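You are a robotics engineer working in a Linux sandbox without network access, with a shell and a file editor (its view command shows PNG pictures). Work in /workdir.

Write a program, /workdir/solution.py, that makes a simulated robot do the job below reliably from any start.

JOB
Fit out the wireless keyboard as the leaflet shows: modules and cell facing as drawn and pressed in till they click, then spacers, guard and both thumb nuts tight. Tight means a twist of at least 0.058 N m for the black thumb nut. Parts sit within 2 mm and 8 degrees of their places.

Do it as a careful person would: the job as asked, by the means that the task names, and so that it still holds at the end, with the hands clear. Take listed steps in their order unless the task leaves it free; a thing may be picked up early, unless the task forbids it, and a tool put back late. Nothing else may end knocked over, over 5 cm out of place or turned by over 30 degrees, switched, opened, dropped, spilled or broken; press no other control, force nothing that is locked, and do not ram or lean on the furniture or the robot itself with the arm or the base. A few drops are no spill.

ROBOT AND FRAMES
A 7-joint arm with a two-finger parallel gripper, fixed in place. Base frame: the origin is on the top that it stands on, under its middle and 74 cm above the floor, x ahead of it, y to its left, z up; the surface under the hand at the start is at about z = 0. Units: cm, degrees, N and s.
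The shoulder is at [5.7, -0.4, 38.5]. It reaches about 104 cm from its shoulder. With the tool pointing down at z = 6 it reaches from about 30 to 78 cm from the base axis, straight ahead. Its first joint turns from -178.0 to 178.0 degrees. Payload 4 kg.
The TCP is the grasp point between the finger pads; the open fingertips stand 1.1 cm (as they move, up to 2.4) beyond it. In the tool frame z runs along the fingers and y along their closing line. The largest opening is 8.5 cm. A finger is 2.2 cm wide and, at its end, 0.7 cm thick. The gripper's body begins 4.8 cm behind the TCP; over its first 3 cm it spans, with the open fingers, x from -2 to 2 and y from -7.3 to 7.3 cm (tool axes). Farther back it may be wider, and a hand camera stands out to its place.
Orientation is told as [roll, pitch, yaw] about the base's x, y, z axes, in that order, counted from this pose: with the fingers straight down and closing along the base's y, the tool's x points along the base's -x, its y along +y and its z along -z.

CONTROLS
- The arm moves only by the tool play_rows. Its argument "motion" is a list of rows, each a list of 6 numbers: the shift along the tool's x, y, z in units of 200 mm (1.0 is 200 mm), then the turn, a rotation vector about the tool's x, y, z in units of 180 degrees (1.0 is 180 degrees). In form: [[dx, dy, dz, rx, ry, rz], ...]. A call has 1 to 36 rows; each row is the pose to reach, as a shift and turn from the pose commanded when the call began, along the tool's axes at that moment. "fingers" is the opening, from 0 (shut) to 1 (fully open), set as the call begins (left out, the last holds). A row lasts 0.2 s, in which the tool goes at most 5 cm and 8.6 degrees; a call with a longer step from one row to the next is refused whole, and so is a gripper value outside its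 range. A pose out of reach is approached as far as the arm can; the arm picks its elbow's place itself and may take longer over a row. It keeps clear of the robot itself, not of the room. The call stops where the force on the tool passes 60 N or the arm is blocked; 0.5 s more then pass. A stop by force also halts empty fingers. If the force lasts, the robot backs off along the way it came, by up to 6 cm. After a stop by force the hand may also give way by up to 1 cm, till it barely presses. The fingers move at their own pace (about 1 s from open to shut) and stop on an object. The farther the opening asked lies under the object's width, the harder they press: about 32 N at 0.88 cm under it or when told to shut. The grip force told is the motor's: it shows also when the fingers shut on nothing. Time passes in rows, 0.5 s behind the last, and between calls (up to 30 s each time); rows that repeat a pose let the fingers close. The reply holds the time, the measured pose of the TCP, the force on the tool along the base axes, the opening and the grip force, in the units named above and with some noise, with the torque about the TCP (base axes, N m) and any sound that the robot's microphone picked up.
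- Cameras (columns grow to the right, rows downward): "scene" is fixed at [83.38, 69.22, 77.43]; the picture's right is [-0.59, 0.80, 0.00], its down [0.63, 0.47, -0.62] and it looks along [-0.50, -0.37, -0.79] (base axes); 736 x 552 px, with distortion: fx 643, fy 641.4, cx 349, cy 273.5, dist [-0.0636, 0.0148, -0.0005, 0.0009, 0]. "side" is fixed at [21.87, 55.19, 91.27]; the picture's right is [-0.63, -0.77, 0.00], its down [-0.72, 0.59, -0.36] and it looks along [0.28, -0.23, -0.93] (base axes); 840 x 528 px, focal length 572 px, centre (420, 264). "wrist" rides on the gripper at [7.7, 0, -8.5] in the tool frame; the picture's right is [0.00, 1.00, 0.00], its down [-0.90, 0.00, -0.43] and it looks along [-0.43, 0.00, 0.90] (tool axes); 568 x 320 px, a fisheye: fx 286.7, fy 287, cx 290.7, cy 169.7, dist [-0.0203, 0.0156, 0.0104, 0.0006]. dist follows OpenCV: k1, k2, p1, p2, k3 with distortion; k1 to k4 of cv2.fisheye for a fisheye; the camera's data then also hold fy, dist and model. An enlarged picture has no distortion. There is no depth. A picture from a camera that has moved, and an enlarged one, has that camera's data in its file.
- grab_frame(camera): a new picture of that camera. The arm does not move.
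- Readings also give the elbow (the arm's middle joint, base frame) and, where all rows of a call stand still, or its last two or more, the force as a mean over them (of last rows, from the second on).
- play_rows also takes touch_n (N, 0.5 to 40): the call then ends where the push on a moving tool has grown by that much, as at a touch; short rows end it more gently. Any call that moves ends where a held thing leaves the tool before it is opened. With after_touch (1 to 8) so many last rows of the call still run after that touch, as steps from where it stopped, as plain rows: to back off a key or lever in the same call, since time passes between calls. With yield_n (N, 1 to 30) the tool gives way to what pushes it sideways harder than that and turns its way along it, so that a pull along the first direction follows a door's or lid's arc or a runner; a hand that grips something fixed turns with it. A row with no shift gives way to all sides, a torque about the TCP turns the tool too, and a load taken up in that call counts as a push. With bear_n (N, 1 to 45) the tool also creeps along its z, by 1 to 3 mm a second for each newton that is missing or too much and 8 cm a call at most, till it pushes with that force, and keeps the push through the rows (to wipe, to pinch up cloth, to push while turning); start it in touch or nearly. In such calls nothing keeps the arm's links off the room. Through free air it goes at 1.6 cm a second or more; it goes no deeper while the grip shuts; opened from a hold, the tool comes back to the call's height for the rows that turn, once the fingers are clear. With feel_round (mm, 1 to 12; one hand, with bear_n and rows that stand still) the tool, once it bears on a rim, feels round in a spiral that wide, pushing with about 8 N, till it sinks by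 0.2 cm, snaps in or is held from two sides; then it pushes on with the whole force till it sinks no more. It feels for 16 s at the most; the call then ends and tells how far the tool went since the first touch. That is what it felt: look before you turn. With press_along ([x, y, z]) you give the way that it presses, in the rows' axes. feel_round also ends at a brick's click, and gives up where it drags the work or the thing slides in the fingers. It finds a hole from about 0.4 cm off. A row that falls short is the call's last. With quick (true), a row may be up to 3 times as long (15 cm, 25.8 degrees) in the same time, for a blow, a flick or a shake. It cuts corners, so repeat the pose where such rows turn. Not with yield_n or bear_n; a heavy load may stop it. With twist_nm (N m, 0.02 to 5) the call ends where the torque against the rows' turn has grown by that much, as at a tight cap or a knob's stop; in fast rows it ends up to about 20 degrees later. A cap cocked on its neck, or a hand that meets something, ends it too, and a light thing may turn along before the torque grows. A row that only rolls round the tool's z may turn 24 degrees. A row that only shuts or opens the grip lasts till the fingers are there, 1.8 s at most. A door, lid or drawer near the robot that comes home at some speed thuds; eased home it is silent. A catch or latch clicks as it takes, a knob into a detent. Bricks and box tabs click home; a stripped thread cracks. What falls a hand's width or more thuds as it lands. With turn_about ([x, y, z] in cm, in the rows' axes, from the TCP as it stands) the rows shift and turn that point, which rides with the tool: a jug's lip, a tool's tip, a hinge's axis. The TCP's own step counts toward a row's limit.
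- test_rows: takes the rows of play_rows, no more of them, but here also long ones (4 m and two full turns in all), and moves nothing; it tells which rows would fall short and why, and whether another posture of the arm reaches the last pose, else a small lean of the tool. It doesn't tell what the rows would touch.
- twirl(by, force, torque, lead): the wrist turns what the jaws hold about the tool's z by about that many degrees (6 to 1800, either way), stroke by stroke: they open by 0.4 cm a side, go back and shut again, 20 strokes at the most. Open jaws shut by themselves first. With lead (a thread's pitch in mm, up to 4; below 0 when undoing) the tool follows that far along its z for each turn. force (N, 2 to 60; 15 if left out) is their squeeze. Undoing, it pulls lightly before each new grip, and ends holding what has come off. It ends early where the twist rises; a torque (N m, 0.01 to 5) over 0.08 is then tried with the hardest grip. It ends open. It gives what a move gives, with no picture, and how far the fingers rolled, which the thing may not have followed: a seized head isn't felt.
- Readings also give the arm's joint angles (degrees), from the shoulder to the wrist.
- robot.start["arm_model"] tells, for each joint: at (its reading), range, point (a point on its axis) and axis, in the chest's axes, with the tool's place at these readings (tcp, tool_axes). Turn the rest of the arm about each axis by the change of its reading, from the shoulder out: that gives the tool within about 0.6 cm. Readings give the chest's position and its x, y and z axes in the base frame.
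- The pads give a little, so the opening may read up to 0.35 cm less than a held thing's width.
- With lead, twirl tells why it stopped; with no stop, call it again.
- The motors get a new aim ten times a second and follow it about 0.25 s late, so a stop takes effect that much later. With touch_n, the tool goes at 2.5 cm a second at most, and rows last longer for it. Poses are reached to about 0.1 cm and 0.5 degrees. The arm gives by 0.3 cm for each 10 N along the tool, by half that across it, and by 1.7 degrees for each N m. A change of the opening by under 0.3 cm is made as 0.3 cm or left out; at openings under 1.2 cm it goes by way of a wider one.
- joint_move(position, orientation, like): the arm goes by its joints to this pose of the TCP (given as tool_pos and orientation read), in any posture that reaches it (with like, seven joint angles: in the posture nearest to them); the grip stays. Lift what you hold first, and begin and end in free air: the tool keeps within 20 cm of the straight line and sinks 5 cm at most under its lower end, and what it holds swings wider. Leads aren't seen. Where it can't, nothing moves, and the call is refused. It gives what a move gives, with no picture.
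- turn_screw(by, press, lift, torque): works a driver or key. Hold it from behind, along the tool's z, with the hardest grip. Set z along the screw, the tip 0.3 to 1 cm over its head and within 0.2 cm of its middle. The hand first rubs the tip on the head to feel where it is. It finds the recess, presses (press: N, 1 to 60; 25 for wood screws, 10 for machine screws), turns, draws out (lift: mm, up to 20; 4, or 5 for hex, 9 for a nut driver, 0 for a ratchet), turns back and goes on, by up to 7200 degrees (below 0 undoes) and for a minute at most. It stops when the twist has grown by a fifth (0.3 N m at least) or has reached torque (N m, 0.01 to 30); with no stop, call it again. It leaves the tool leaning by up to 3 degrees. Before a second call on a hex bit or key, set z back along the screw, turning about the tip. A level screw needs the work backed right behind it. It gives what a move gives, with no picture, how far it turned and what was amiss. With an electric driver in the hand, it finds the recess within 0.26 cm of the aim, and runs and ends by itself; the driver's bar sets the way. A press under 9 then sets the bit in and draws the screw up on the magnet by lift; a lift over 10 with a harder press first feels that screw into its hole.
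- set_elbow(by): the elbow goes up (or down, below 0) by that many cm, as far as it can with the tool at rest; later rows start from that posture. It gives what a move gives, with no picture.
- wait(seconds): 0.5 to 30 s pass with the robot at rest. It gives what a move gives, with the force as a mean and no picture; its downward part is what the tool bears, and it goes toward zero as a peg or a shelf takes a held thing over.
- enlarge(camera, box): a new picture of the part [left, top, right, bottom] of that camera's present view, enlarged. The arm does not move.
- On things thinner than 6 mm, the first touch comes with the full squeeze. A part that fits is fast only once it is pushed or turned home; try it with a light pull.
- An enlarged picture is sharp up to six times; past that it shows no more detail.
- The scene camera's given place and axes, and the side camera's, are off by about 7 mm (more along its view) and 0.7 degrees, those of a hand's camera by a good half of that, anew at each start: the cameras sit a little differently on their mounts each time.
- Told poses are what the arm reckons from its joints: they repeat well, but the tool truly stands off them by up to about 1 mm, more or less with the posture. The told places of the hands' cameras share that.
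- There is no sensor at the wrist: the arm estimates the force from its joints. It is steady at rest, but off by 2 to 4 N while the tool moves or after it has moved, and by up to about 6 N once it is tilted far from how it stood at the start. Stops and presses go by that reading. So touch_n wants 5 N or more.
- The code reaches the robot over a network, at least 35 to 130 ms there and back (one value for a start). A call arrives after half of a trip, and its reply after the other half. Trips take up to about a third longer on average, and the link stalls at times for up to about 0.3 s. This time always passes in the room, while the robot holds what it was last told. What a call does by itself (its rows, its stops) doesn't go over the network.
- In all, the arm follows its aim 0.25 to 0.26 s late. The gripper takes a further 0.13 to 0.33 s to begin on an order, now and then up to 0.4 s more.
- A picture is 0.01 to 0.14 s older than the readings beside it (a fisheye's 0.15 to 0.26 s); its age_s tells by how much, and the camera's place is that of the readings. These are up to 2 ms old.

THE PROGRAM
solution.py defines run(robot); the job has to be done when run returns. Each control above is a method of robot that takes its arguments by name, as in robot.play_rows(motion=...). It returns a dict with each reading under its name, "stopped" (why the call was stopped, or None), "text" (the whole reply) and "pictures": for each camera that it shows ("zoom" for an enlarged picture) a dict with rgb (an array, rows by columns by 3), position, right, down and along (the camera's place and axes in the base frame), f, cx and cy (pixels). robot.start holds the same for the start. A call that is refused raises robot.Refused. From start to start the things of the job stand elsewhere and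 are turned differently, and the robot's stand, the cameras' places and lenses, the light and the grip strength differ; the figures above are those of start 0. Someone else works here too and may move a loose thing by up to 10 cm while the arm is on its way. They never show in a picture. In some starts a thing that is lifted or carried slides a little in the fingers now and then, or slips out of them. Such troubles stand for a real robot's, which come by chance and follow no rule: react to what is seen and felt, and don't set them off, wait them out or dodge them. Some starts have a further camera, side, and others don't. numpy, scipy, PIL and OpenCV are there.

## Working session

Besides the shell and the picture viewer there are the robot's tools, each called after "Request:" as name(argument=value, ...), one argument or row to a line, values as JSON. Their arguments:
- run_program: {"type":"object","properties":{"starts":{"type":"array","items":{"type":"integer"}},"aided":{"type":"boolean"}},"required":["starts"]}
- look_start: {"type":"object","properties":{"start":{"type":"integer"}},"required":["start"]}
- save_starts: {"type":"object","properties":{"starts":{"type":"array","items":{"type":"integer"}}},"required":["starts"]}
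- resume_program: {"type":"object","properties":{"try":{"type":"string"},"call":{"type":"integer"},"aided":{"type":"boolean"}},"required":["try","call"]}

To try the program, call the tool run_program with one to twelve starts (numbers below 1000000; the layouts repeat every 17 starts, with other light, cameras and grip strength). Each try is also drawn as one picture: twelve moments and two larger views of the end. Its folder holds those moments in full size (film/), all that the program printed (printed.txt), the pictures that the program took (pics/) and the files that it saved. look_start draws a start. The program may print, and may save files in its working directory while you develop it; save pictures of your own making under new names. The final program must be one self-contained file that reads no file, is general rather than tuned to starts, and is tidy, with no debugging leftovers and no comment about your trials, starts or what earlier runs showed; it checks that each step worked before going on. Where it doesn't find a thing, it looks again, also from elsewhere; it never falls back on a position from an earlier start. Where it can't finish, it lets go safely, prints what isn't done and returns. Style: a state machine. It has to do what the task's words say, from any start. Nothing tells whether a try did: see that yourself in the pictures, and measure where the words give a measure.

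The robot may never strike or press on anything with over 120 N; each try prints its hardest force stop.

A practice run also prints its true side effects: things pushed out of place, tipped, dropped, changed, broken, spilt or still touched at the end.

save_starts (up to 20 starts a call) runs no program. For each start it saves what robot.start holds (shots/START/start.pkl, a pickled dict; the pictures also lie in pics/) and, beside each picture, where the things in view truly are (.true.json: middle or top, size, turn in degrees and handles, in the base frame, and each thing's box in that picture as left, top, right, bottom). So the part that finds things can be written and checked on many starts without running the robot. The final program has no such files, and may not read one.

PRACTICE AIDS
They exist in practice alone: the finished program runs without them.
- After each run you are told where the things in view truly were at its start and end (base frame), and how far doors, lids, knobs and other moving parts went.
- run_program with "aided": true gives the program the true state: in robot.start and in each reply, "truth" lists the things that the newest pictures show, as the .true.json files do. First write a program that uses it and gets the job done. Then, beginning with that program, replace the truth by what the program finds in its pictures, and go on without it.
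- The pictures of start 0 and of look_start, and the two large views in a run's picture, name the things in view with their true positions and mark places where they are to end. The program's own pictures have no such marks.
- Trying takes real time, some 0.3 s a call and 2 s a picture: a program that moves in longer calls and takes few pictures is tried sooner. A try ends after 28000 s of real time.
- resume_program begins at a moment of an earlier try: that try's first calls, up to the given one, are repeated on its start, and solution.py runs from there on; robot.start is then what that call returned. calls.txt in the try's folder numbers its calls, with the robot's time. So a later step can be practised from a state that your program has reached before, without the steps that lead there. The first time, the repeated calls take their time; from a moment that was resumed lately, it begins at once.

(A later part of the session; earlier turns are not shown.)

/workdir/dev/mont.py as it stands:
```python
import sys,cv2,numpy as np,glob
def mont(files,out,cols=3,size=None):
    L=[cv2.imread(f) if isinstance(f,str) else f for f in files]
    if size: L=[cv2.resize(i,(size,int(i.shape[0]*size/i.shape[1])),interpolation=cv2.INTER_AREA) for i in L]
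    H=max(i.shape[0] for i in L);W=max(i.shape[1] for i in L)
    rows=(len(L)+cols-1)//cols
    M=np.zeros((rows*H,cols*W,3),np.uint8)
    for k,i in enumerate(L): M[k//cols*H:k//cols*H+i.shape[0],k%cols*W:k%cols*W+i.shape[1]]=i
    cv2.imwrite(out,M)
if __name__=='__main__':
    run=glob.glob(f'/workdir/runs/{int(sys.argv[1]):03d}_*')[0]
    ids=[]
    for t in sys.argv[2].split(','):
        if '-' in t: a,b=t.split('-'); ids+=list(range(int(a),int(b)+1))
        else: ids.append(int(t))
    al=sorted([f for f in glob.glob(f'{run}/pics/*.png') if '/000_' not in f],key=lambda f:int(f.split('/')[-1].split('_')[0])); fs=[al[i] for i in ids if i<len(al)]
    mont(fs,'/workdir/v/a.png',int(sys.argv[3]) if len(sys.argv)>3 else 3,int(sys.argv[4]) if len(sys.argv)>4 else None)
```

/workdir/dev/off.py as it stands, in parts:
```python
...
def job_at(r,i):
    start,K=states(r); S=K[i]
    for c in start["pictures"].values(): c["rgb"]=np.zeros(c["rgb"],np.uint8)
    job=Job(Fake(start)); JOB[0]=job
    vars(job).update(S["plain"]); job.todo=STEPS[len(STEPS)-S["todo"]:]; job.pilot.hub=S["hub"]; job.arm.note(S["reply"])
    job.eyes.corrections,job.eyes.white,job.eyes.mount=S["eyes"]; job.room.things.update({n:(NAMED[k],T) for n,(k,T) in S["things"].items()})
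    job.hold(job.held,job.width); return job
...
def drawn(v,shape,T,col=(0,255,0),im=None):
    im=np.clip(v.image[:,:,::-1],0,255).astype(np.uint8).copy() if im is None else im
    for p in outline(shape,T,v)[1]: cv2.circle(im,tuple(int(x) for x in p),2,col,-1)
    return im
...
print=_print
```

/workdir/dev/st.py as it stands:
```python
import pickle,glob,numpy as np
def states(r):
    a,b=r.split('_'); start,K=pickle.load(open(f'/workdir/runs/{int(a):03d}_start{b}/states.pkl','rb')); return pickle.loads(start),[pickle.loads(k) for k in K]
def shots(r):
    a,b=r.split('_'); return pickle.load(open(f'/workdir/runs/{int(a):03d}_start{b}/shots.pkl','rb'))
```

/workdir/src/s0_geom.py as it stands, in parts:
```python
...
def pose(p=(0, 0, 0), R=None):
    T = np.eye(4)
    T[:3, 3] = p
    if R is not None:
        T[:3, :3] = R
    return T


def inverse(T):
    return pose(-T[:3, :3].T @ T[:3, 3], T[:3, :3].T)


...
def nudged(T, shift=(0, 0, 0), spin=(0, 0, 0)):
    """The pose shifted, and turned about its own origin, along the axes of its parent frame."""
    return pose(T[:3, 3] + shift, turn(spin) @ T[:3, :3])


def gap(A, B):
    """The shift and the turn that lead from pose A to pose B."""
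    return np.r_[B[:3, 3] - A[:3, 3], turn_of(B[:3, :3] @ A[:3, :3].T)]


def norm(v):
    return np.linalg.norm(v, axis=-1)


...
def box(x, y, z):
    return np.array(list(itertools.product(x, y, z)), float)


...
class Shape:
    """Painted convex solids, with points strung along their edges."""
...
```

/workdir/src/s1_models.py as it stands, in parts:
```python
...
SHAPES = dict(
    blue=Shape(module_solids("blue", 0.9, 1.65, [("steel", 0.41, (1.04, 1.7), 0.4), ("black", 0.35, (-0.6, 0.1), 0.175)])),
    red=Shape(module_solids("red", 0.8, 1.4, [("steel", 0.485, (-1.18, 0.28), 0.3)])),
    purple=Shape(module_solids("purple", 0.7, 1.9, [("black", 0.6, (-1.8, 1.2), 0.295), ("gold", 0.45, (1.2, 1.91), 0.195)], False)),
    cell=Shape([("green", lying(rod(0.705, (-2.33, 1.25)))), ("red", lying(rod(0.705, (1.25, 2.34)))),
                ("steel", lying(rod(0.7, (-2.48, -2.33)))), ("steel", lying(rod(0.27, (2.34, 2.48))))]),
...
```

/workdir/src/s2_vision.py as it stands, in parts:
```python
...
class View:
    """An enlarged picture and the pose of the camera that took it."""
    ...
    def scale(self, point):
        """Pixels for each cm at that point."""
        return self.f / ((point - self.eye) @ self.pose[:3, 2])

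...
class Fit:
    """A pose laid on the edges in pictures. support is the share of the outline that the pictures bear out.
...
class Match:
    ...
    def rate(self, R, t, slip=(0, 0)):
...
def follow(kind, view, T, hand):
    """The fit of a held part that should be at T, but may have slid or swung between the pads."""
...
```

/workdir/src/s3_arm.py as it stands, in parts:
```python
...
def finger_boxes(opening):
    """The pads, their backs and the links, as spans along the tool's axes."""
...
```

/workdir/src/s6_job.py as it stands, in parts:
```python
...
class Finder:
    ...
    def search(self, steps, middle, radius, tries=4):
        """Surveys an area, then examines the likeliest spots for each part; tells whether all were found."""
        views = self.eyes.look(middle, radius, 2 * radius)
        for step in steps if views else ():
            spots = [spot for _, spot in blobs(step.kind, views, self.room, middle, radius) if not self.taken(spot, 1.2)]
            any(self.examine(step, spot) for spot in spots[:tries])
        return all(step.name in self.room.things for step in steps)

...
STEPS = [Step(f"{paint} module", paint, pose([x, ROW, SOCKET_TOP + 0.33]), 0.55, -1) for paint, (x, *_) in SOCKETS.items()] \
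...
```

View /workdir/v/a.png

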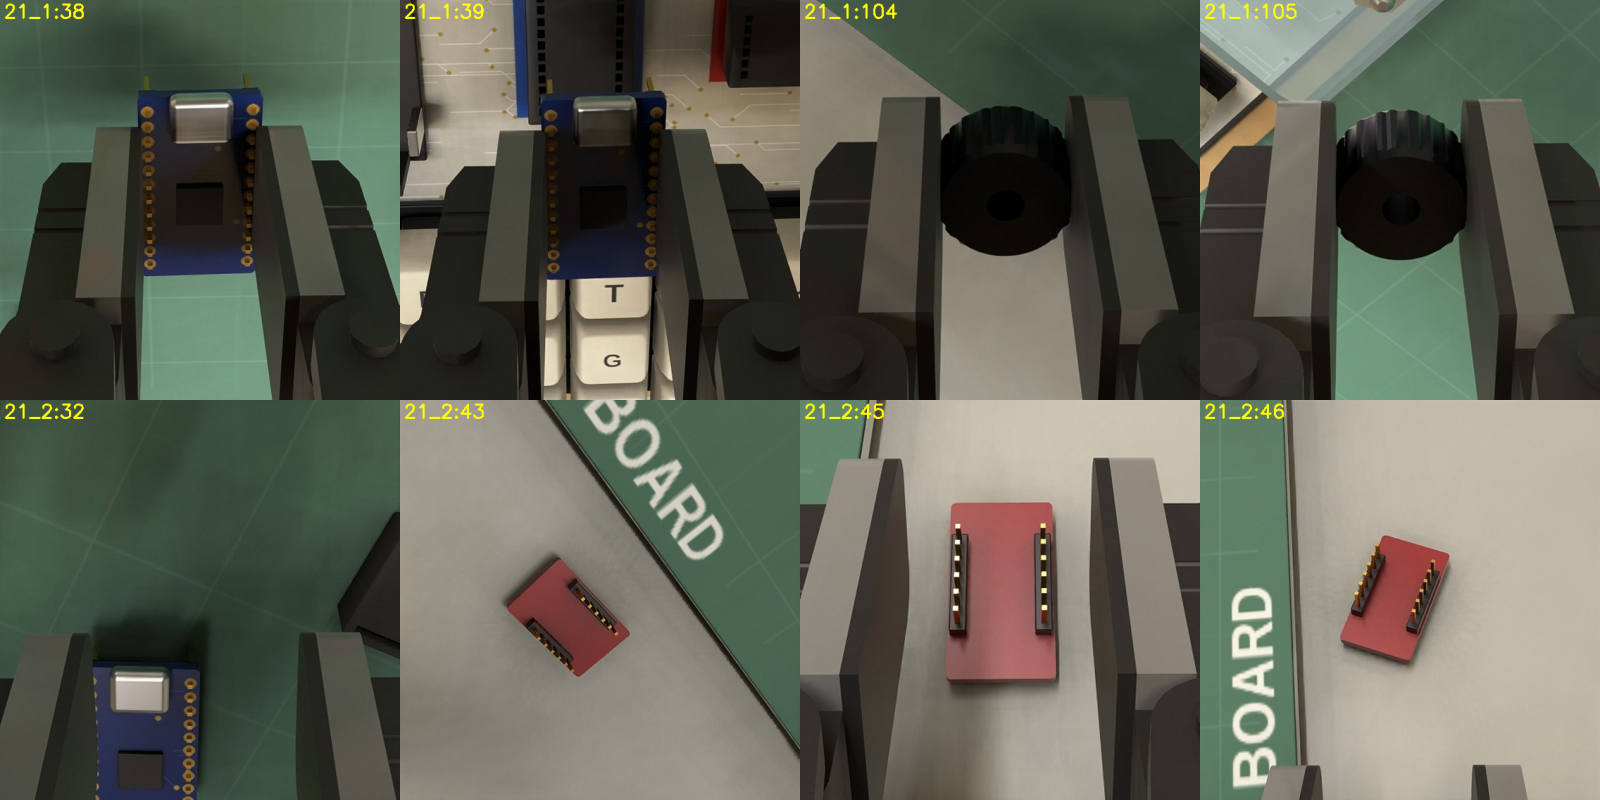

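```bash
cd /workdir; cat > dev/heldset.py <<'EOF'
exec(open('/workdir/dev/off.py').read())
import re
def heldset(runs):
    out=[]
    for r in runs:
        a,b=r.split('_'); txt=open(f'/workdir/runs/{int(a):03d}_start{b}/log.txt').read(); start,K=states(r); S=shots(r)
        j=job_at(r,len(K)-1); st=0; pic=None; good=None
        for line in txt.split('\n'):
            m=re.match(r'\s+== \[(\d+)\]',line)
            if m: st=int(m[1])
            if 'held support' in line:
                k=K[st]; kind=STEPS[len(STEPS)-k['todo']].kind
                held=k['plain']['held'] if k['state']!='pick' else K[st+1]['plain']['held']
                if k['state']=='pick':
                    d=np.array(re.search(r'\[(.*?)\]',line)[1].split(),float)
                    if K[st+1]['state']!='recover': held=nudged(held,-d[:3],-d[3:])
                if held is not None:
                    s=S[pic]; p=dict(s['pic']); p['rgb']=cv2.imdecode(p['rgb'],1); v=View(p,j.eyes.corrections['wrist'],j.eyes.white)
                    v.masks=[(Shape([("black",box(*sp)) for sp in finger_boxes(s['opening'])],10),s['tool'])]
                    yield f'{r}:{pic}',kind,v,s['tool']@held,s['tool']
            p=re.findall(r'\(pic (\d+)\)',line)
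            if p: pic=int(p[-1])
EOF
cat > /tmp/a.py <<'EOF'
exec(open('/workdir/dev/heldset.py').read())
def best_fit(fits, matches):
    for odds, fit in fits:
        fit.merit = np.mean([match.rate(fit.pose[None, :3, :3], fit.pose[None, :3, 3], slip) for match, slip in zip(matches, fit.slips)])
        fit.credit=odds*fit.support*fit.merit
    return [f for _,f in fits]
for tag,kind,v,T,H in heldset(sys.argv[1:]):
    if kind=='guard': continue
    F=follow(kind,v,T,H); b=max(F,key=lambda f:f.credit)
    d=lambda f:gap(inverse(H)@T,inverse(H)@f.pose)
    if norm(d(b)*[1,1,1,.03,.03,.03])>0.13 or F[0].support<0.55:
        print(tag,kind,' | '.join(f'{f.support:.2f} {f.merit:.1f} {d(f)[[0,2,3,4]].round(1)}' for f in F))
EOF
(python /tmp/a.py 21_0 21_1 21_2 > /tmp/o1 &  python /tmp/a.py 21_5 22_5 > /tmp/o2; wait); cat /tmp/o1 /tmp/o2 | tr -s ' ' | cut -c1-200
```

```text
21_0:33 blue 0.45 3.4 [-0. 0. 0.3 -0.6] | 0.40 3.5 [-0.3 0.3 0. 0. ] | 0.41 3.7 [ -0.4 0.6 0.1 -10.3] | 0.41 3.5 [-0.7 0.9 0.1 -7.1]
21_0:38 blue 0.50 1.4 [-0. -0. -0.1 -1.5] | 0.55 2.0 [-0.4 0.4 0.8 -4.4] | 0.46 1.3 [-0.1 -0. -0.6 -5.6] | 0.31 1.6 [ -0.8 1. 0.3 -14.6]
21_0:44 red 0.47 0.2 [ 0. -0. -0.1 -0.5] | 0.43 0.2 [ 0.1 -0. -0.1 -1. ] | 0.35 -0.1 [ 0.3 -0.4 -0.4 2.1] | 0.08 -0.3 [ 0.6 1.4 0.1 60.9]
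21_0:45 red 0.46 0.5 [ 0. 0. -0.1 0.8] | 0.46 0.6 [-0.1 0.2 0.1 -7.8] | 0.40 0.6 [ -0.4 0.4 -0. -15.3] | 0.48 0.7 [ 0.1 -0.1 0. -3.5]
21_0:47 red 0.55 0.4 [ 0. -0. -0.2 -0.3] | 0.29 0.2 [ 0.4 1.3 -0.2 50.1] | 0.32 0.1 [ 1.1 0.5 1.3 58.8] | 0.19 0.3 [ 1. 0.3 -0.8 51.7]
21_0:48 red 0.51 1.7 [-0. 0. 0.2 -0.1] | 0.54 1.8 [-0.7 0.9 0. -8.3] | 0.54 1.7 [-0.2 0.3 0.2 -1.7] | 0.55 1.8 [-0.5 0.6 0.1 -5. ]
21_0:63 red 0.42 -0.2 [-0. 0.1 0.1 2.8] | 0.55 0.3 [-0. 0.2 0. -0.7] | 0.25 0.1 [-1.5 -0.8 -0.2 71.1] | 0.44 0.1 [ 0.3 -0.3 0.3 3.2]
21_0:80 purple 0.50 0.6 [-0. 0. 0.1 2.1] | 0.59 2.1 [-0.2 0. 0.2 8.8] | 0.44 2.3 [-0.4 0.3 0.1 7.3] | 0.89 2.0 [-0. -0.3 -0. 10.4]
21_0:93 cell 0.72 1.2 [ 0. 0. -0. -0.1] | 0.74 1.4 [ 0. -0. -0. 0.2] | 0.74 1.5 [-0.2 0.2 0. -2.1] | 0.57 1.7 [-0.5 0.6 0. -7.2]
21_0:113 nut 0.54 1.7 [-0. -0. -0. -0.8] | 0.44 1.9 [-0.4 0.4 0.1 -4.9] | 0.32 1.8 [-0.6 0.7 -0. -7.1] | 0.70 1.7 [ 0.1 -0.1 -0.1 -0.3]
21_0:120 nut 0.49 1.6 [-0. -0. -0.2 0.1] | 0.25 1.6 [ -0. 0. 0.1 -11.1] | 0.46 1.6 [-0.2 0.2 0. -2.4] | 0.40 1.6 [-0.4 0.5 0.1 -4.3]
21_0:122 nut 0.52 1.7 [-0. -0. -0.2 -0. ] | 0.29 1.8 [ 0.1 -0. 0. -11.8] | 0.46 1.7 [ 0.2 -0.3 -0. 2.7] | 0.30 1.6 [ 0.4 -0.4 -0. -25.6]
21_1:39 blue 0.86 0.1 [-0.1 -0. 0.1 -0.1] | 0.38 -0.0 [-1.1 -0.2 -0. 58.8] | 0.34 0.4 [-1.4 0.3 0.2 59.2] | 0.36 0.1 [-0.7 -0.6 -0.5 58.3]
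21_1:40 blue 0.31 0.8 [-0. -0. 0.4 -0. ] | 0.35 3.1 [ 0.1 1.3 -0.7 -68.1] | 0.35 3.8 [ 0.8 0.5 -0.9 -66. ] | 0.40 3.7 [ 1.1 0.1 -1. -62.6]
21_1:45 blue 0.38 0.3 [-0. -0. -0.4 -0.1] | 0.58 0.6 [-0.3 0.3 -0. -2.1] | 0.40 0.1 [ 0.1 -0.1 -0.4 1. ] | 0.39 0.5 [-0.6 0.7 0.2 -5.2]
21_1:47 blue 0.45 0.9 [-0.1 -0. -0.3 -2.6] | 0.50 1.1 [-0.2 0.2 -0.2 -4. ] | 0.44 0.9 [-0. -0. -0.2 -2.5] | 0.41 1.2 [-0.4 0.5 0. -7. ]
21_1:51 red 0.52 0.6 [ 0. -0. -0.5 -2.3] | 0.33 -0.0 [-0.5 1.2 0.1 10.5] | 0.28 -0.1 [ 0. 1.8 -0. 49.9] | 0.50 0.3 [-0.6 0.8 -0. -8.6]
21_1:53 red 0.32 -0.8 [ 0. -0. -0.4 0.3] | 0.37 -0.1 [-0.9 -0.2 -0.6 63.8] | 0.39 0.0 [-1.1 0.1 -0.5 64.2] | 0.41 -0.1 [-0.6 -0.6 -0.2 63.3]
21_1:65 purple 0.37 0.5 [ 0.1 0. -0.1 -0.6] | 0.50 2.4 [-0.8 0.6 -0.1 10.2] | 0.57 2.4 [-0.6 0.4 -0.2 11.3] | 0.35 1.8 [-1. 0.9 0. 9.6]
21_1:105 nut 0.51 -0.0 [ 0. -0. -0.2 -0.3] | 0.26 0.3 [ 0.7 -0.9 0. -39.7] | 0.32 0.3 [ 0.4 -0.6 -0. -38.8] | 0.27 0.2 [ 0.2 -0.3 -0. -39.3]
21_1:106 nut 0.45 1.5 [ 0.1 0. -0.1 0.2] | 0.60 2.2 [-0.2 0.4 -0.1 42.7] | 0.59 2.2 [-0. 0.2 0.1 44.1] | 0.26 2.1 [-0.7 1. -0. 41.9]
21_2:69 purple 0.51 4.1 [ 0. -0. 0. -0.7] | 0.57 5.2 [ -0.1 -0. 0.1 -12.6] | 0.48 5.3 [ -0.3 0.2 0.1 -16.4] | 0.68 5.2 [ 0. -0.2 0.1 -9.6]
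21_2:88 spacer 0.29 0.7 [-0.1 -0. 0.1 1.1] | 0.32 1.2 [-1. 1.1 0.5 70. ] | 0.19 1.0 [-0.7 0.8 -0.7 70.6] | 0.34 1.1 [-1.1 1.2 0.3 46.9]
21_2:92 spacer 0.29 0.8 [-0.1 -0. 0.2 -0.1] | 0.23 1.3 [-1. 0.9 -0. 48.7] | 0.20 1.3 [-0.9 1.1 -0.2 15.4] | 0.23 1.1 [-0.5 0.5 -0.1 49. ]
21_5:43 blue 0.86 0.0 [-0.1 -0. 0.3 -0. ] | 0.50 -0.3 [-0.4 0.5 -0.3 -4.1] | 0.63 0.2 [-0.3 0.3 -0.2 -2.4] | 0.36 -0.1 [-1. -0.2 0.8 60.5]
21_5:57 red 0.60 2.1 [-0. -0. 1.4 0.2] | 0.30 1.1 [-0.9 1.2 -0.4 -8.8] | 0.33 1.7 [-0.4 0.5 0.2 0.7] | 0.59 2.2 [-0.1 0.1 1.4 -0.3]
21_5:72 red 0.41 0.7 [-0. -0. -0.1 -1. ] | 0.64 1.2 [-0.2 0.1 0.6 0.9] | 0.79 1.1 [ 0.1 -0.3 0.2 3.8] | 0.44 0.9 [-0.4 0.5 0.8 -2.4]
21_5:76 red 0.42 0.4 [-0.1 0. 0. -0.9] | 0.35 0.5 [-0.8 1.4 0.1 10.6] | 0.32 0.5 [ -1.1 1.3 -0. -22.9] | 0.34 0.2 [-0.4 0.8 -0.4 12.1]
21_5:77 red 0.38 1.4 [0. 0. 0.1 0.1] | 0.36 1.2 [-0.2 0.3 0.1 1.3] | 0.32 1.0 [-0.4 0.6 0.2 1.4] | 0.38 1.2 [-0.4 0.4 0. -8.5]
21_5:81 red 0.48 1.1 [ 0.1 0. -0.4 -0.5] | 0.27 0.4 [ -1. 1.5 -0. -15.2] | 0.30 0.5 [ -0.8 1.2 -0.1 -12.4] | 0.27 0.4 [-0.5 0.8 0.1 -8.7]
21_5:82 red 0.50 0.6 [0. 0. 0.4 0.7] | 0.49 0.4 [-0.3 0.5 -0.4 -1.2] | 0.50 0.3 [-0.5 0.8 -0.2 -3.5] | 0.49 0.3 [-0.9 1.3 0. -5.9]
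21_5:84 red 0.50 -0.1 [0. 0. 0.1 0.3] | 0.26 -0.1 [ 1. 0.5 -0.3 55.2] | 0.28 -0.1 [ 1.3 0. -0.2 52.9] | 0.32 -0.2 [ 0.2 1.2 -0. 39.3]
21_5:119 spacer 0.88 -0.3 [ 0. -0. 0. -0.] | 0.92 -0.1 [ 0.1 -0.1 -0.3 3.7] | 0.83 -0.2 [ 0. 0.3 -0. 8.6] | 0.62 -0.4 [ 0.5 -0.6 -0.2 3.6]
22_5:4 nut 0.22 0.8 [ 0. 0. 0. -0.7] | 0.30 1.1 [ -0.4 0.2 -0.1 -82.7] | 0.30 1.0 [ -0.2 -0.1 -0.7 -82.4] | 0.28 1.0 [-0.6 0.2 0.1 72.6]
22_5:5 nut 0.20 -0.2 [ 0. -0. -0.1 -0.8] | 0.34 -0.0 [-0.1 -0.6 0.1 58.8] | 0.31 -0.0 [-0.4 -0.1 0.2 63.1] | 0.28 0.1 [ 0.1 -0.3 -0.2 34.3]
22_5:7 nut 0.30 -0.9 [ 0. 0. 0. -0.2] | 0.51 -0.1 [ 1. 2. 0.2 60. ] | 0.36 -0.3 [ 0.6 1.1 1. -119.3] | 0.64 -0.1 [ 1.7 0.8 0.2 60.4]
22_5:10 nut 0.19 -0.6 [ 0. 0. -0. 0.6] | 0.39 0.2 [ 0. -0.4 -0.4 55.8] | 0.31 0.5 [-0.3 0.2 -0.3 59.8] | 0.27 0.4 [-0.6 0.6 -0.1 63.2]
22_5:11 nut 0.16 -0.4 [ 0. -0. -0. -0.2] | 0.33 0.3 [ 0.1 -0.4 -0.1 56.9] | 0.25 0.4 [-0.4 0.3 -0.1 61.3] | 0.39 0.3 [-0.1 -0.1 -0.1 57.3]
22_5:15 nut 0.15 -0.7 [ 0. 0. -0.1 0.3] | 0.31 -0.2 [ 0.5 -0.1 -0.5 76.5] | 0.34 -0.4 [-0.8 0.7 -0.5 53.5] | 0.30 -0.3 [-0.9 0.1 0. 69.6]
22_5:16 nut 0.20 -1.1 [-0. -0. 0. -0.1] | 0.46 -0.2 [-0.1 1. -0.1 62.3] | 0.32 -0.4 [ 0.8 0.1 -0.1 38.6] | 0.28 -0.4 [ 0.6 0.4 -0.1 44.9]
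22_5:17 nut 0.15 -0.7 [-0. -0. 0. -0.1] | 0.34 -0.2 [-1. -0. -0.5 59. ] | 0.28 -0.1 [-0.8 -0.3 -0.1 59.8] | 0.35 -0.2 [-1.3 0.7 -0.1 69.9]
22_5:21 nut 0.26 -0.7 [-0. -0. 0. -0.1] | 0.54 -0.3 [-0.8 0.8 -0.2 54.8] | 0.24 -0.3 [ 0.2 0.3 0.3 72.6] | 0.44 -0.4 [-0.3 -0. -0.1 53.8]
22_5:22 nut 0.18 -1.2 [0. 0. 0.1 0.4] | 0.35 -0.4 [-0.2 1. -0.2 56.7] | 0.44 -0.5 [ 0.2 0.5 -0.1 56.3] | 0.31 -0.4 [ 0.5 0.5 0.1 34.1]
22_5:24 nut 0.21 -1.2 [0. 0. 0. 0.2] | 0.44 -0.3 [-0.4 1.4 0.1 56.8] | 0.41 -0.3 [-0.5 1.6 0.2 63.3] | 0.40 -0.3 [-0.1 0.8 0. 55.9]
```

```bash
cd /workdir; cat > /tmp/a.py <<'EOF'
exec(open('/workdir/dev/heldset.py').read())
from mont import mont
want=['21_0:33','21_0:38','21_0:63','21_0:120','21_1:45','21_1:53']
L=[]
for tag,kind,v,T,H in heldset(['21_0','21_1']):
    if tag in want:
        sh=SHAPES[kind]; res=[Fit(sh,T,[v],r,(0.15,0.1,0.06,1,2,2),H[:3,:3]) for r in ((14,10,6,4,3,2),(8,6,4,3,2),(5,4,3,2),(20,14,10,6,4,3,2))]
        print(tag,v.size,round(v.scale(T[:3,3])),[f'{f.support:.2f} {gap(inverse(H)@T,inverse(H)@f.pose).round(2)}' for f in res])
        L.append(drawn(v,sh,res[0].pose,(0,255,0),drawn(v,sh,T,(0,0,255))))
mont(L,'/workdir/v/a.png',3,600)
EOF
python /tmp/a.py | tr -s ' '
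```

```text
21_0:33 [568 568] 93 ['0.45 [-0. -0.03 0.04 0.33 -0.6 0.12]', '0.52 [ 0.04 -0.03 -0.02 0.78 -0.13 0.06]', '0.89 [ 0.04 0.03 -0.02 0.3 -0.05 -0.03]', '0.51 [-0.01 0.01 -0.02 -1.47 4.33 -1.64]']
21_0:38 [568 568] 94 ['0.50 [-0. 0.04 -0.01 -0.1 -1.55 -0.09]', '0.49 [-0. 0.04 -0.01 -0.14 -1.58 -0.1 ]', '0.45 [-0. -0. 0. 0.07 -1.17 -0.45]', '0.49 [-0. 0.04 -0.01 -0.12 -1.56 -0.11]']
21_0:63 [568 568] 104 ['0.42 [-0.01 0.01 0.05 0.09 2.84 0.11]', '0.42 [-0.01 0.01 0.05 0.08 2.84 0.11]', '0.47 [ 0.01 -0.01 0.03 0.45 2.97 0.84]', '0.42 [-0.01 0.01 0.05 0.08 2.84 0.11]']
21_0:120 [568 568] 138 ['0.49 [-0.02 -0. -0.01 -0.2 0.09 0.04]', '0.49 [-0.02 -0. -0.01 -0.2 0.09 0.05]', '0.50 [-0.02 -0. -0.01 -0.2 0.1 0.03]', '0.49 [-0.02 -0. -0.01 -0.2 0.09 0.04]']
21_1:45 [568 568] 94 ['0.38 [-0.02 0.03 -0.01 -0.38 -0.1 -0.21]', '0.38 [-0.02 0.03 -0.01 -0.39 -0.1 -0.21]', '0.87 [-0.02 -0.03 -0.02 -0.07 0.03 0.12]', '0.38 [-0.02 0.03 -0.01 -0.39 -0.1 -0.21]']
21_1:53 [568 568] 105 ['0.32 [ 0.03 -0.01 -0. -0.41 0.29 -0.16]', '0.37 [0.03 0.02 0. 0.01 0.26 0.37]', '0.28 [-0.01 0.02 0.02 0.22 0.55 -1.59]', '0.65 [ 0.04 -0.11 -0.01 -0.41 0.27 -0.48]']
```

View /workdir/v/a.png

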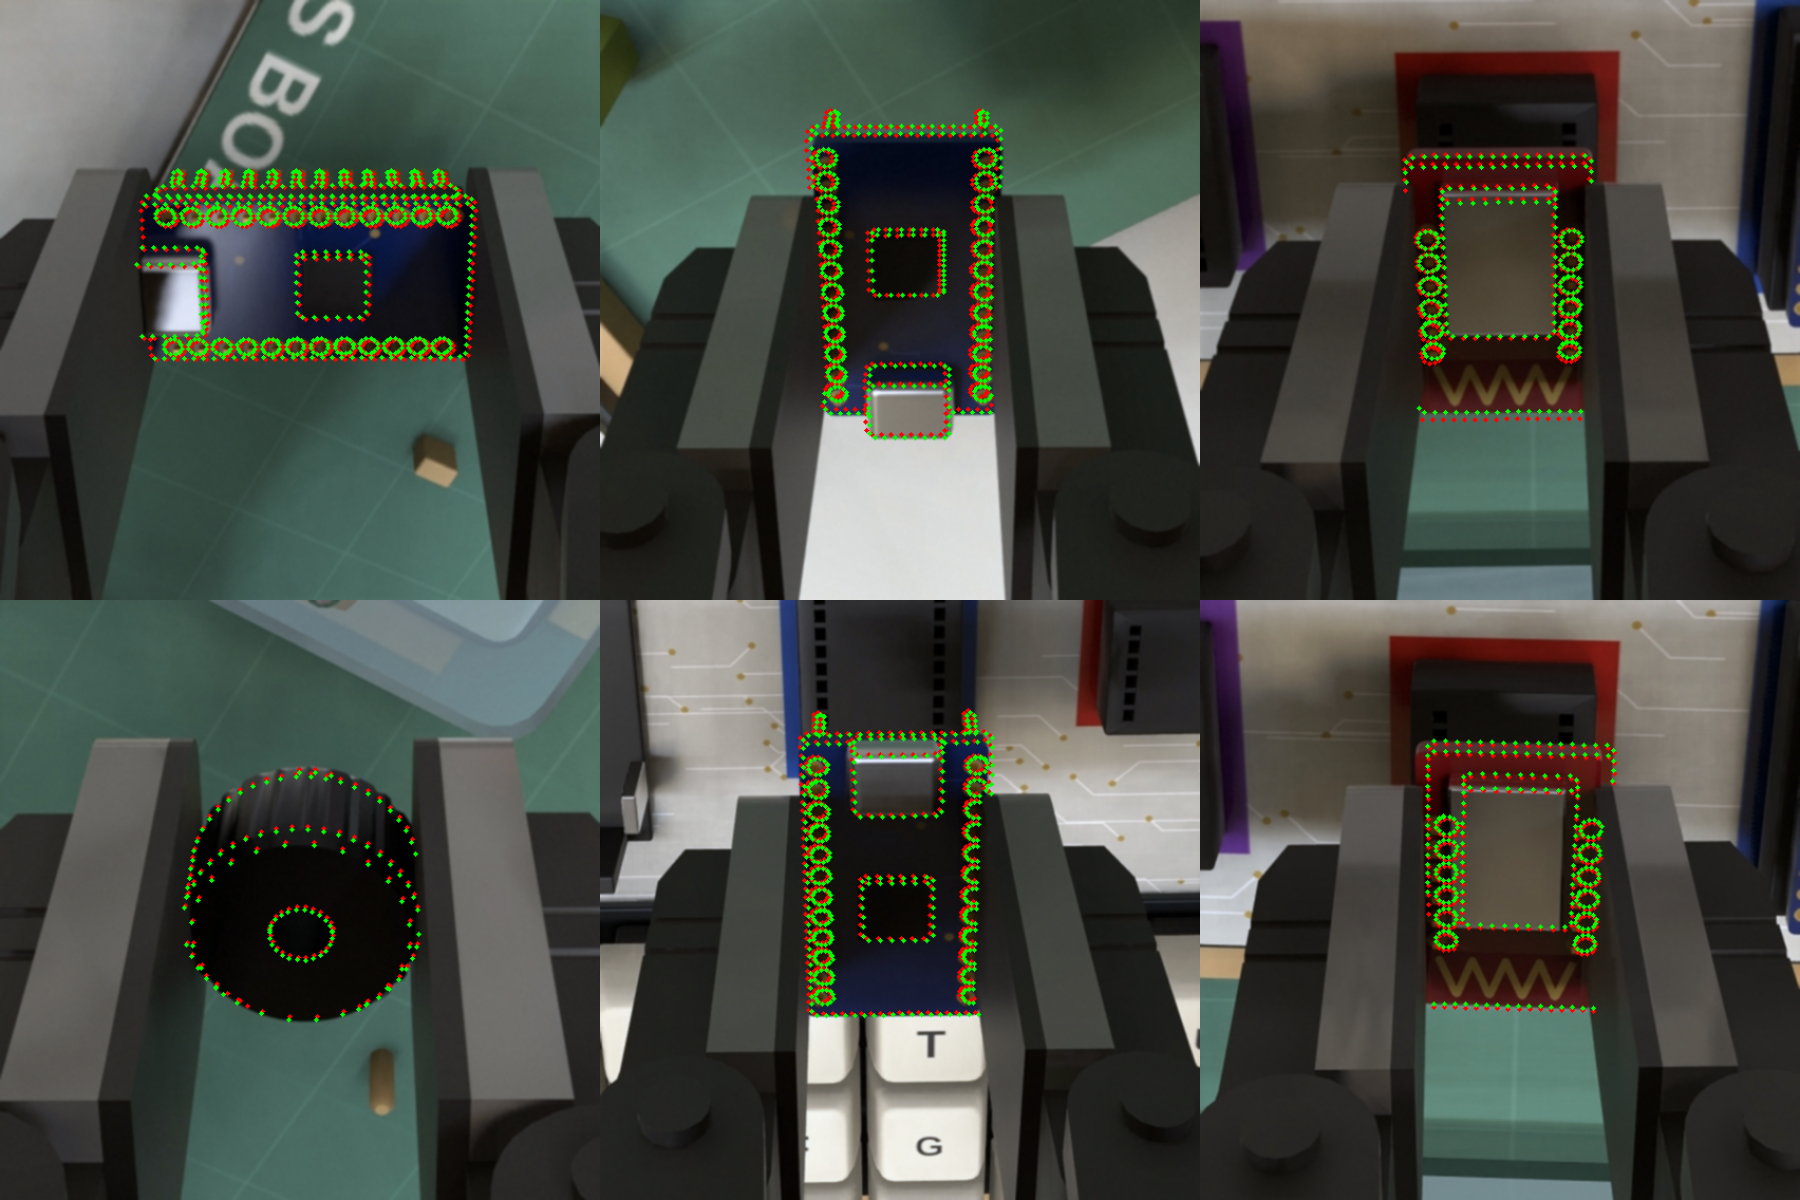

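```bash
cd /workdir; ls; wc -l src/*; cat dev/mk.sh; cat dev/ed.py; cat src/s0_geom.py
```

```text
__pycache__
dev
pics
runs
shots
solution.py
src
src_old
start0
v
  182 src/s0_geom.py
  102 src/s1_models.py
  343 src/s2_vision.py
  189 src/s3_arm.py
  360 src/s4_plan.py
  152 src/s5_eyes.py
  434 src/s6_job.py
 1762 total
cd /workdir; if [ "$1" = final ]; then cat src/s*.py | grep -v '#dbg$' > solution.py; else cat src/s*.py dev/dbg.py $1 > solution.py; fi; python -m py_compile solution.py
def sub(path, old, new):
    path='/workdir/'+path; s=open(path).read(); assert s.count(old)==1,(path,old,s.count(old)); open(path,'w').write(s.replace(old,new))
def cut(path, a, b, new):
    path='/workdir/'+path; s=open(path).read(); assert s.count(a)==1,(a,s.count(a)); i=s.index(a); j=s.index(b,i) if b else len(s); open(path,'w').write(s[:i]+new+s[j:])
G,M,V,A,P,E,J=['src/'+n for n in ('s0_geom.py','s1_models.py','s2_vision.py','s3_arm.py','s4_plan.py','s5_eyes.py','s6_job.py')]
"""Fits out the wireless keyboard: three modules, the cell, two spacers, the guard and two thumb nuts.

Lengths are in cm, angles in degrees, and poses are 4 x 4 matrices in the robot's base frame.
Every thing is known as a set of painted convex solids. The same solids serve to find it in the
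pictures and to keep the hand clear of it.
"""
import collections
import functools
import itertools

import cv2
import numpy as np
from scipy.linalg import block_diag
from scipy.ndimage import gaussian_filter
from scipy.optimize import least_squares
from scipy.spatial import ConvexHull
from scipy.spatial.transform import Rotation

X, Y, Z = np.eye(3)


class Setback(Exception):
    """A step did not work; the state machine decides how to go on."""


class Refusal(Setback):
    """The robot would not take an order, and nothing moved."""


# ---------------------------------------------------------------- geometry

def turn(vector):
    return cv2.Rodrigues(np.radians(np.asarray(vector, float)))[0]


def turn_of(R):
    return np.degrees(Rotation.from_matrix(R[:3, :3]).as_rotvec())


def pose(p=(0, 0, 0), R=None):
    T = np.eye(4)
    T[:3, 3] = p
    if R is not None:
        T[:3, :3] = R
    return T


def inverse(T):
    return pose(-T[:3, :3].T @ T[:3, 3], T[:3, :3].T)


def carry(T, points):
    return np.asarray(points, float) @ T[:3, :3].T + T[:3, 3]


def nudged(T, shift=(0, 0, 0), spin=(0, 0, 0)):
    """The pose shifted, and turned about its own origin, along the axes of its parent frame."""
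    return pose(T[:3, 3] + shift, turn(spin) @ T[:3, :3])


def gap(A, B):
    """The shift and the turn that lead from pose A to pose B."""
    return np.r_[B[:3, 3] - A[:3, 3], turn_of(B[:3, :3] @ A[:3, :3].T)]


def norm(v):
    return np.linalg.norm(v, axis=-1)


def unit(v):
    return v / (norm(v)[..., None] + 1e-12)


def angle(a, b):
    return np.degrees(np.arccos(np.clip(unit(a) @ unit(b), -1, 1)))


def wrap(a):
    return (a + 180) % 360 - 180


def heading(v):
    return np.degrees(np.arctan2(v[1], v[0]))


def righting(a, b=Z):
    """The least turn that brings direction a to direction b."""
    axis = np.cross(a, b)
    return turn(unit(axis if norm(axis) > 1e-9 else np.cross(a, X + 0.3 * Y)) * angle(a, b))


def level(T, z):
    """The pose set upright at the height z."""
    return pose([T[0, 3], T[1, 3], z], righting(T[:3, 2]) @ T[:3, :3])


def hand_axes(azimuth, pitch=0.0, roll=0.0):
    """Fingers down and the camera toward azimuth; a pitch above 0 leans the hand away from the camera's side."""
    return turn(Z * azimuth) @ np.diag([1.0, -1.0, -1.0]) @ turn(Y * pitch) @ turn(X * roll)


def span(half, middle=0.0):
    return middle - half, middle + half


def box(x, y, z):
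    return np.array(list(itertools.product(x, y, z)), float)


def ring(radius, z, sides=24, at=(0, 0)):
    a = np.arange(sides) * 2 * np.pi / sides
    return np.c_[at[0] + radius * np.cos(a), at[1] + radius * np.sin(a), np.full(sides, z)]


def rod(radius, z, sides=24, at=(0, 0)):
    return np.vstack([ring(radius, height, sides, at) for height in z])


def skin(x, y, z, step):
    """Points spread over the faces of a box."""
    axes = [np.linspace(a, b, max(2, int(np.ceil(abs(b - a) / step)) + 1)) for a, b in (x, y, z)]
    grid = box(*axes)
    return grid[((grid == grid.min(0)) | (grid == grid.max(0))).any(1)]


class Shape:
    """Painted convex solids, with points strung along their edges."""

    def __init__(self, solids, spacing=0.1):
        self.paints = np.array([paint for paint, _ in solids])
        self.solids = [np.asarray(points, float) for _, points in solids]
        self.corners = np.vstack(self.solids)
        planes, edges = [], []
        for k, points in enumerate(self.solids):
            hull = ConvexHull(points)
            faces = hull.equations
            planes.append(np.unique(faces.round(6), axis=0))
            for i, j in [(i, j) for i, row in enumerate(hull.neighbors) for j in row if j > i]:
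                bend = faces[i, :3] @ faces[j, :3]
                a, b = points[list(set(hull.simplices[i]) & set(hull.simplices[j]))]
                if bend < 0.99999 and norm(b - a) > 0.01:
                    count = max(1, int(norm(b - a) / spacing))
                    rest = np.r_[unit(b - a), faces[i, :3], faces[j, :3], bend > 0.85, k]
                    edges += [np.r_[a + (b - a) * (n + 0.5) / count, rest] for n in range(count)]
        self.first = np.cumsum([0] + [len(p) for p in planes[:-1]])
        self.planes = np.vstack(planes).astype(np.float32)
        edges = np.array(edges)
        self.dots, self.tangents, self.left, self.right = np.split(edges[:, :12], 4, axis=1)
        self.smooth, self.owner = edges[:, 12] > 0, edges[:, 13].astype(int)
        self.low, self.high, self.radius = self.corners.min(0), self.corners.max(0), norm(self.corners).max()
        hull = np.unique(ConvexHull(self.corners).equations.round(3), axis=0)
        stable = hull[((-hull[:, :3] * hull[:, 3:]) @ hull[:, :3].T + hull[:, 3]).max(1) < 0.04]
        self.ups, self.heights = unit(-stable[:, :3]), -stable[:, 3]
        self.bold = np.array([norm(np.ptp(points, axis=0)) > 0.65 for points in self.solids])[self.owner]

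    def cast(self, origin, rays):
        """For each ray, the solid that it meets first (-1 for none) and how far off that is."""
        slope = self.planes[:, :3] @ rays.T.astype(np.float32)
        slope[slope == 0] = 1e-9
        far = -(self.planes[:, :3] @ origin + self.planes[:, 3]).astype(np.float32)[:, None] / slope
        enter = np.maximum.reduceat(np.where(slope < 0, far, -np.inf), self.first)
        leave = np.minimum.reduceat(np.where(slope > 0, far, np.inf), self.first)
        enter[(enter >= leave) | (enter < 0)] = np.inf
        depth = enter.min(0)
        return np.where(np.isfinite(depth), enter.argmin(0), -1), depth

    def edges_seen(self, eye, fine=True):
        """The indices of the edge points that show from there; those of tiny solids only if fine."""
        toward, paints = eye - self.dots, self.paints[self.owner]
        left, right = (self.left * toward).sum(1) > 0, (self.right * toward).sum(1) > 0
        index = np.flatnonzero(np.where(self.smooth, left != right, left | right | (paints == "glass"))
                               & (self.bold | fine) & (paints != "unseen"))
        toward, aside = toward[index], 0.02 * unit(np.cross(self.tangents[index], toward[index]))
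        open_air = self.cast(eye, unit(-toward))[1] > norm(toward) - np.where(self.smooth[index], 0.3, 0.03)
        beside = [self.cast(eye, unit(s * aside - toward))[0] == self.owner[index] for s in (-1, 1)]
        return index[open_air & (beside[0] | beside[1]) | (paints[index] == "glass")]

    def distance(self, points):
        """How far each point lies outside the solids, at the least."""
        heights = self.planes[:, :3] @ points.T.astype(np.float32) + self.planes[:, 3:]
        return np.maximum.reduceat(heights, self.first).min(0)
```

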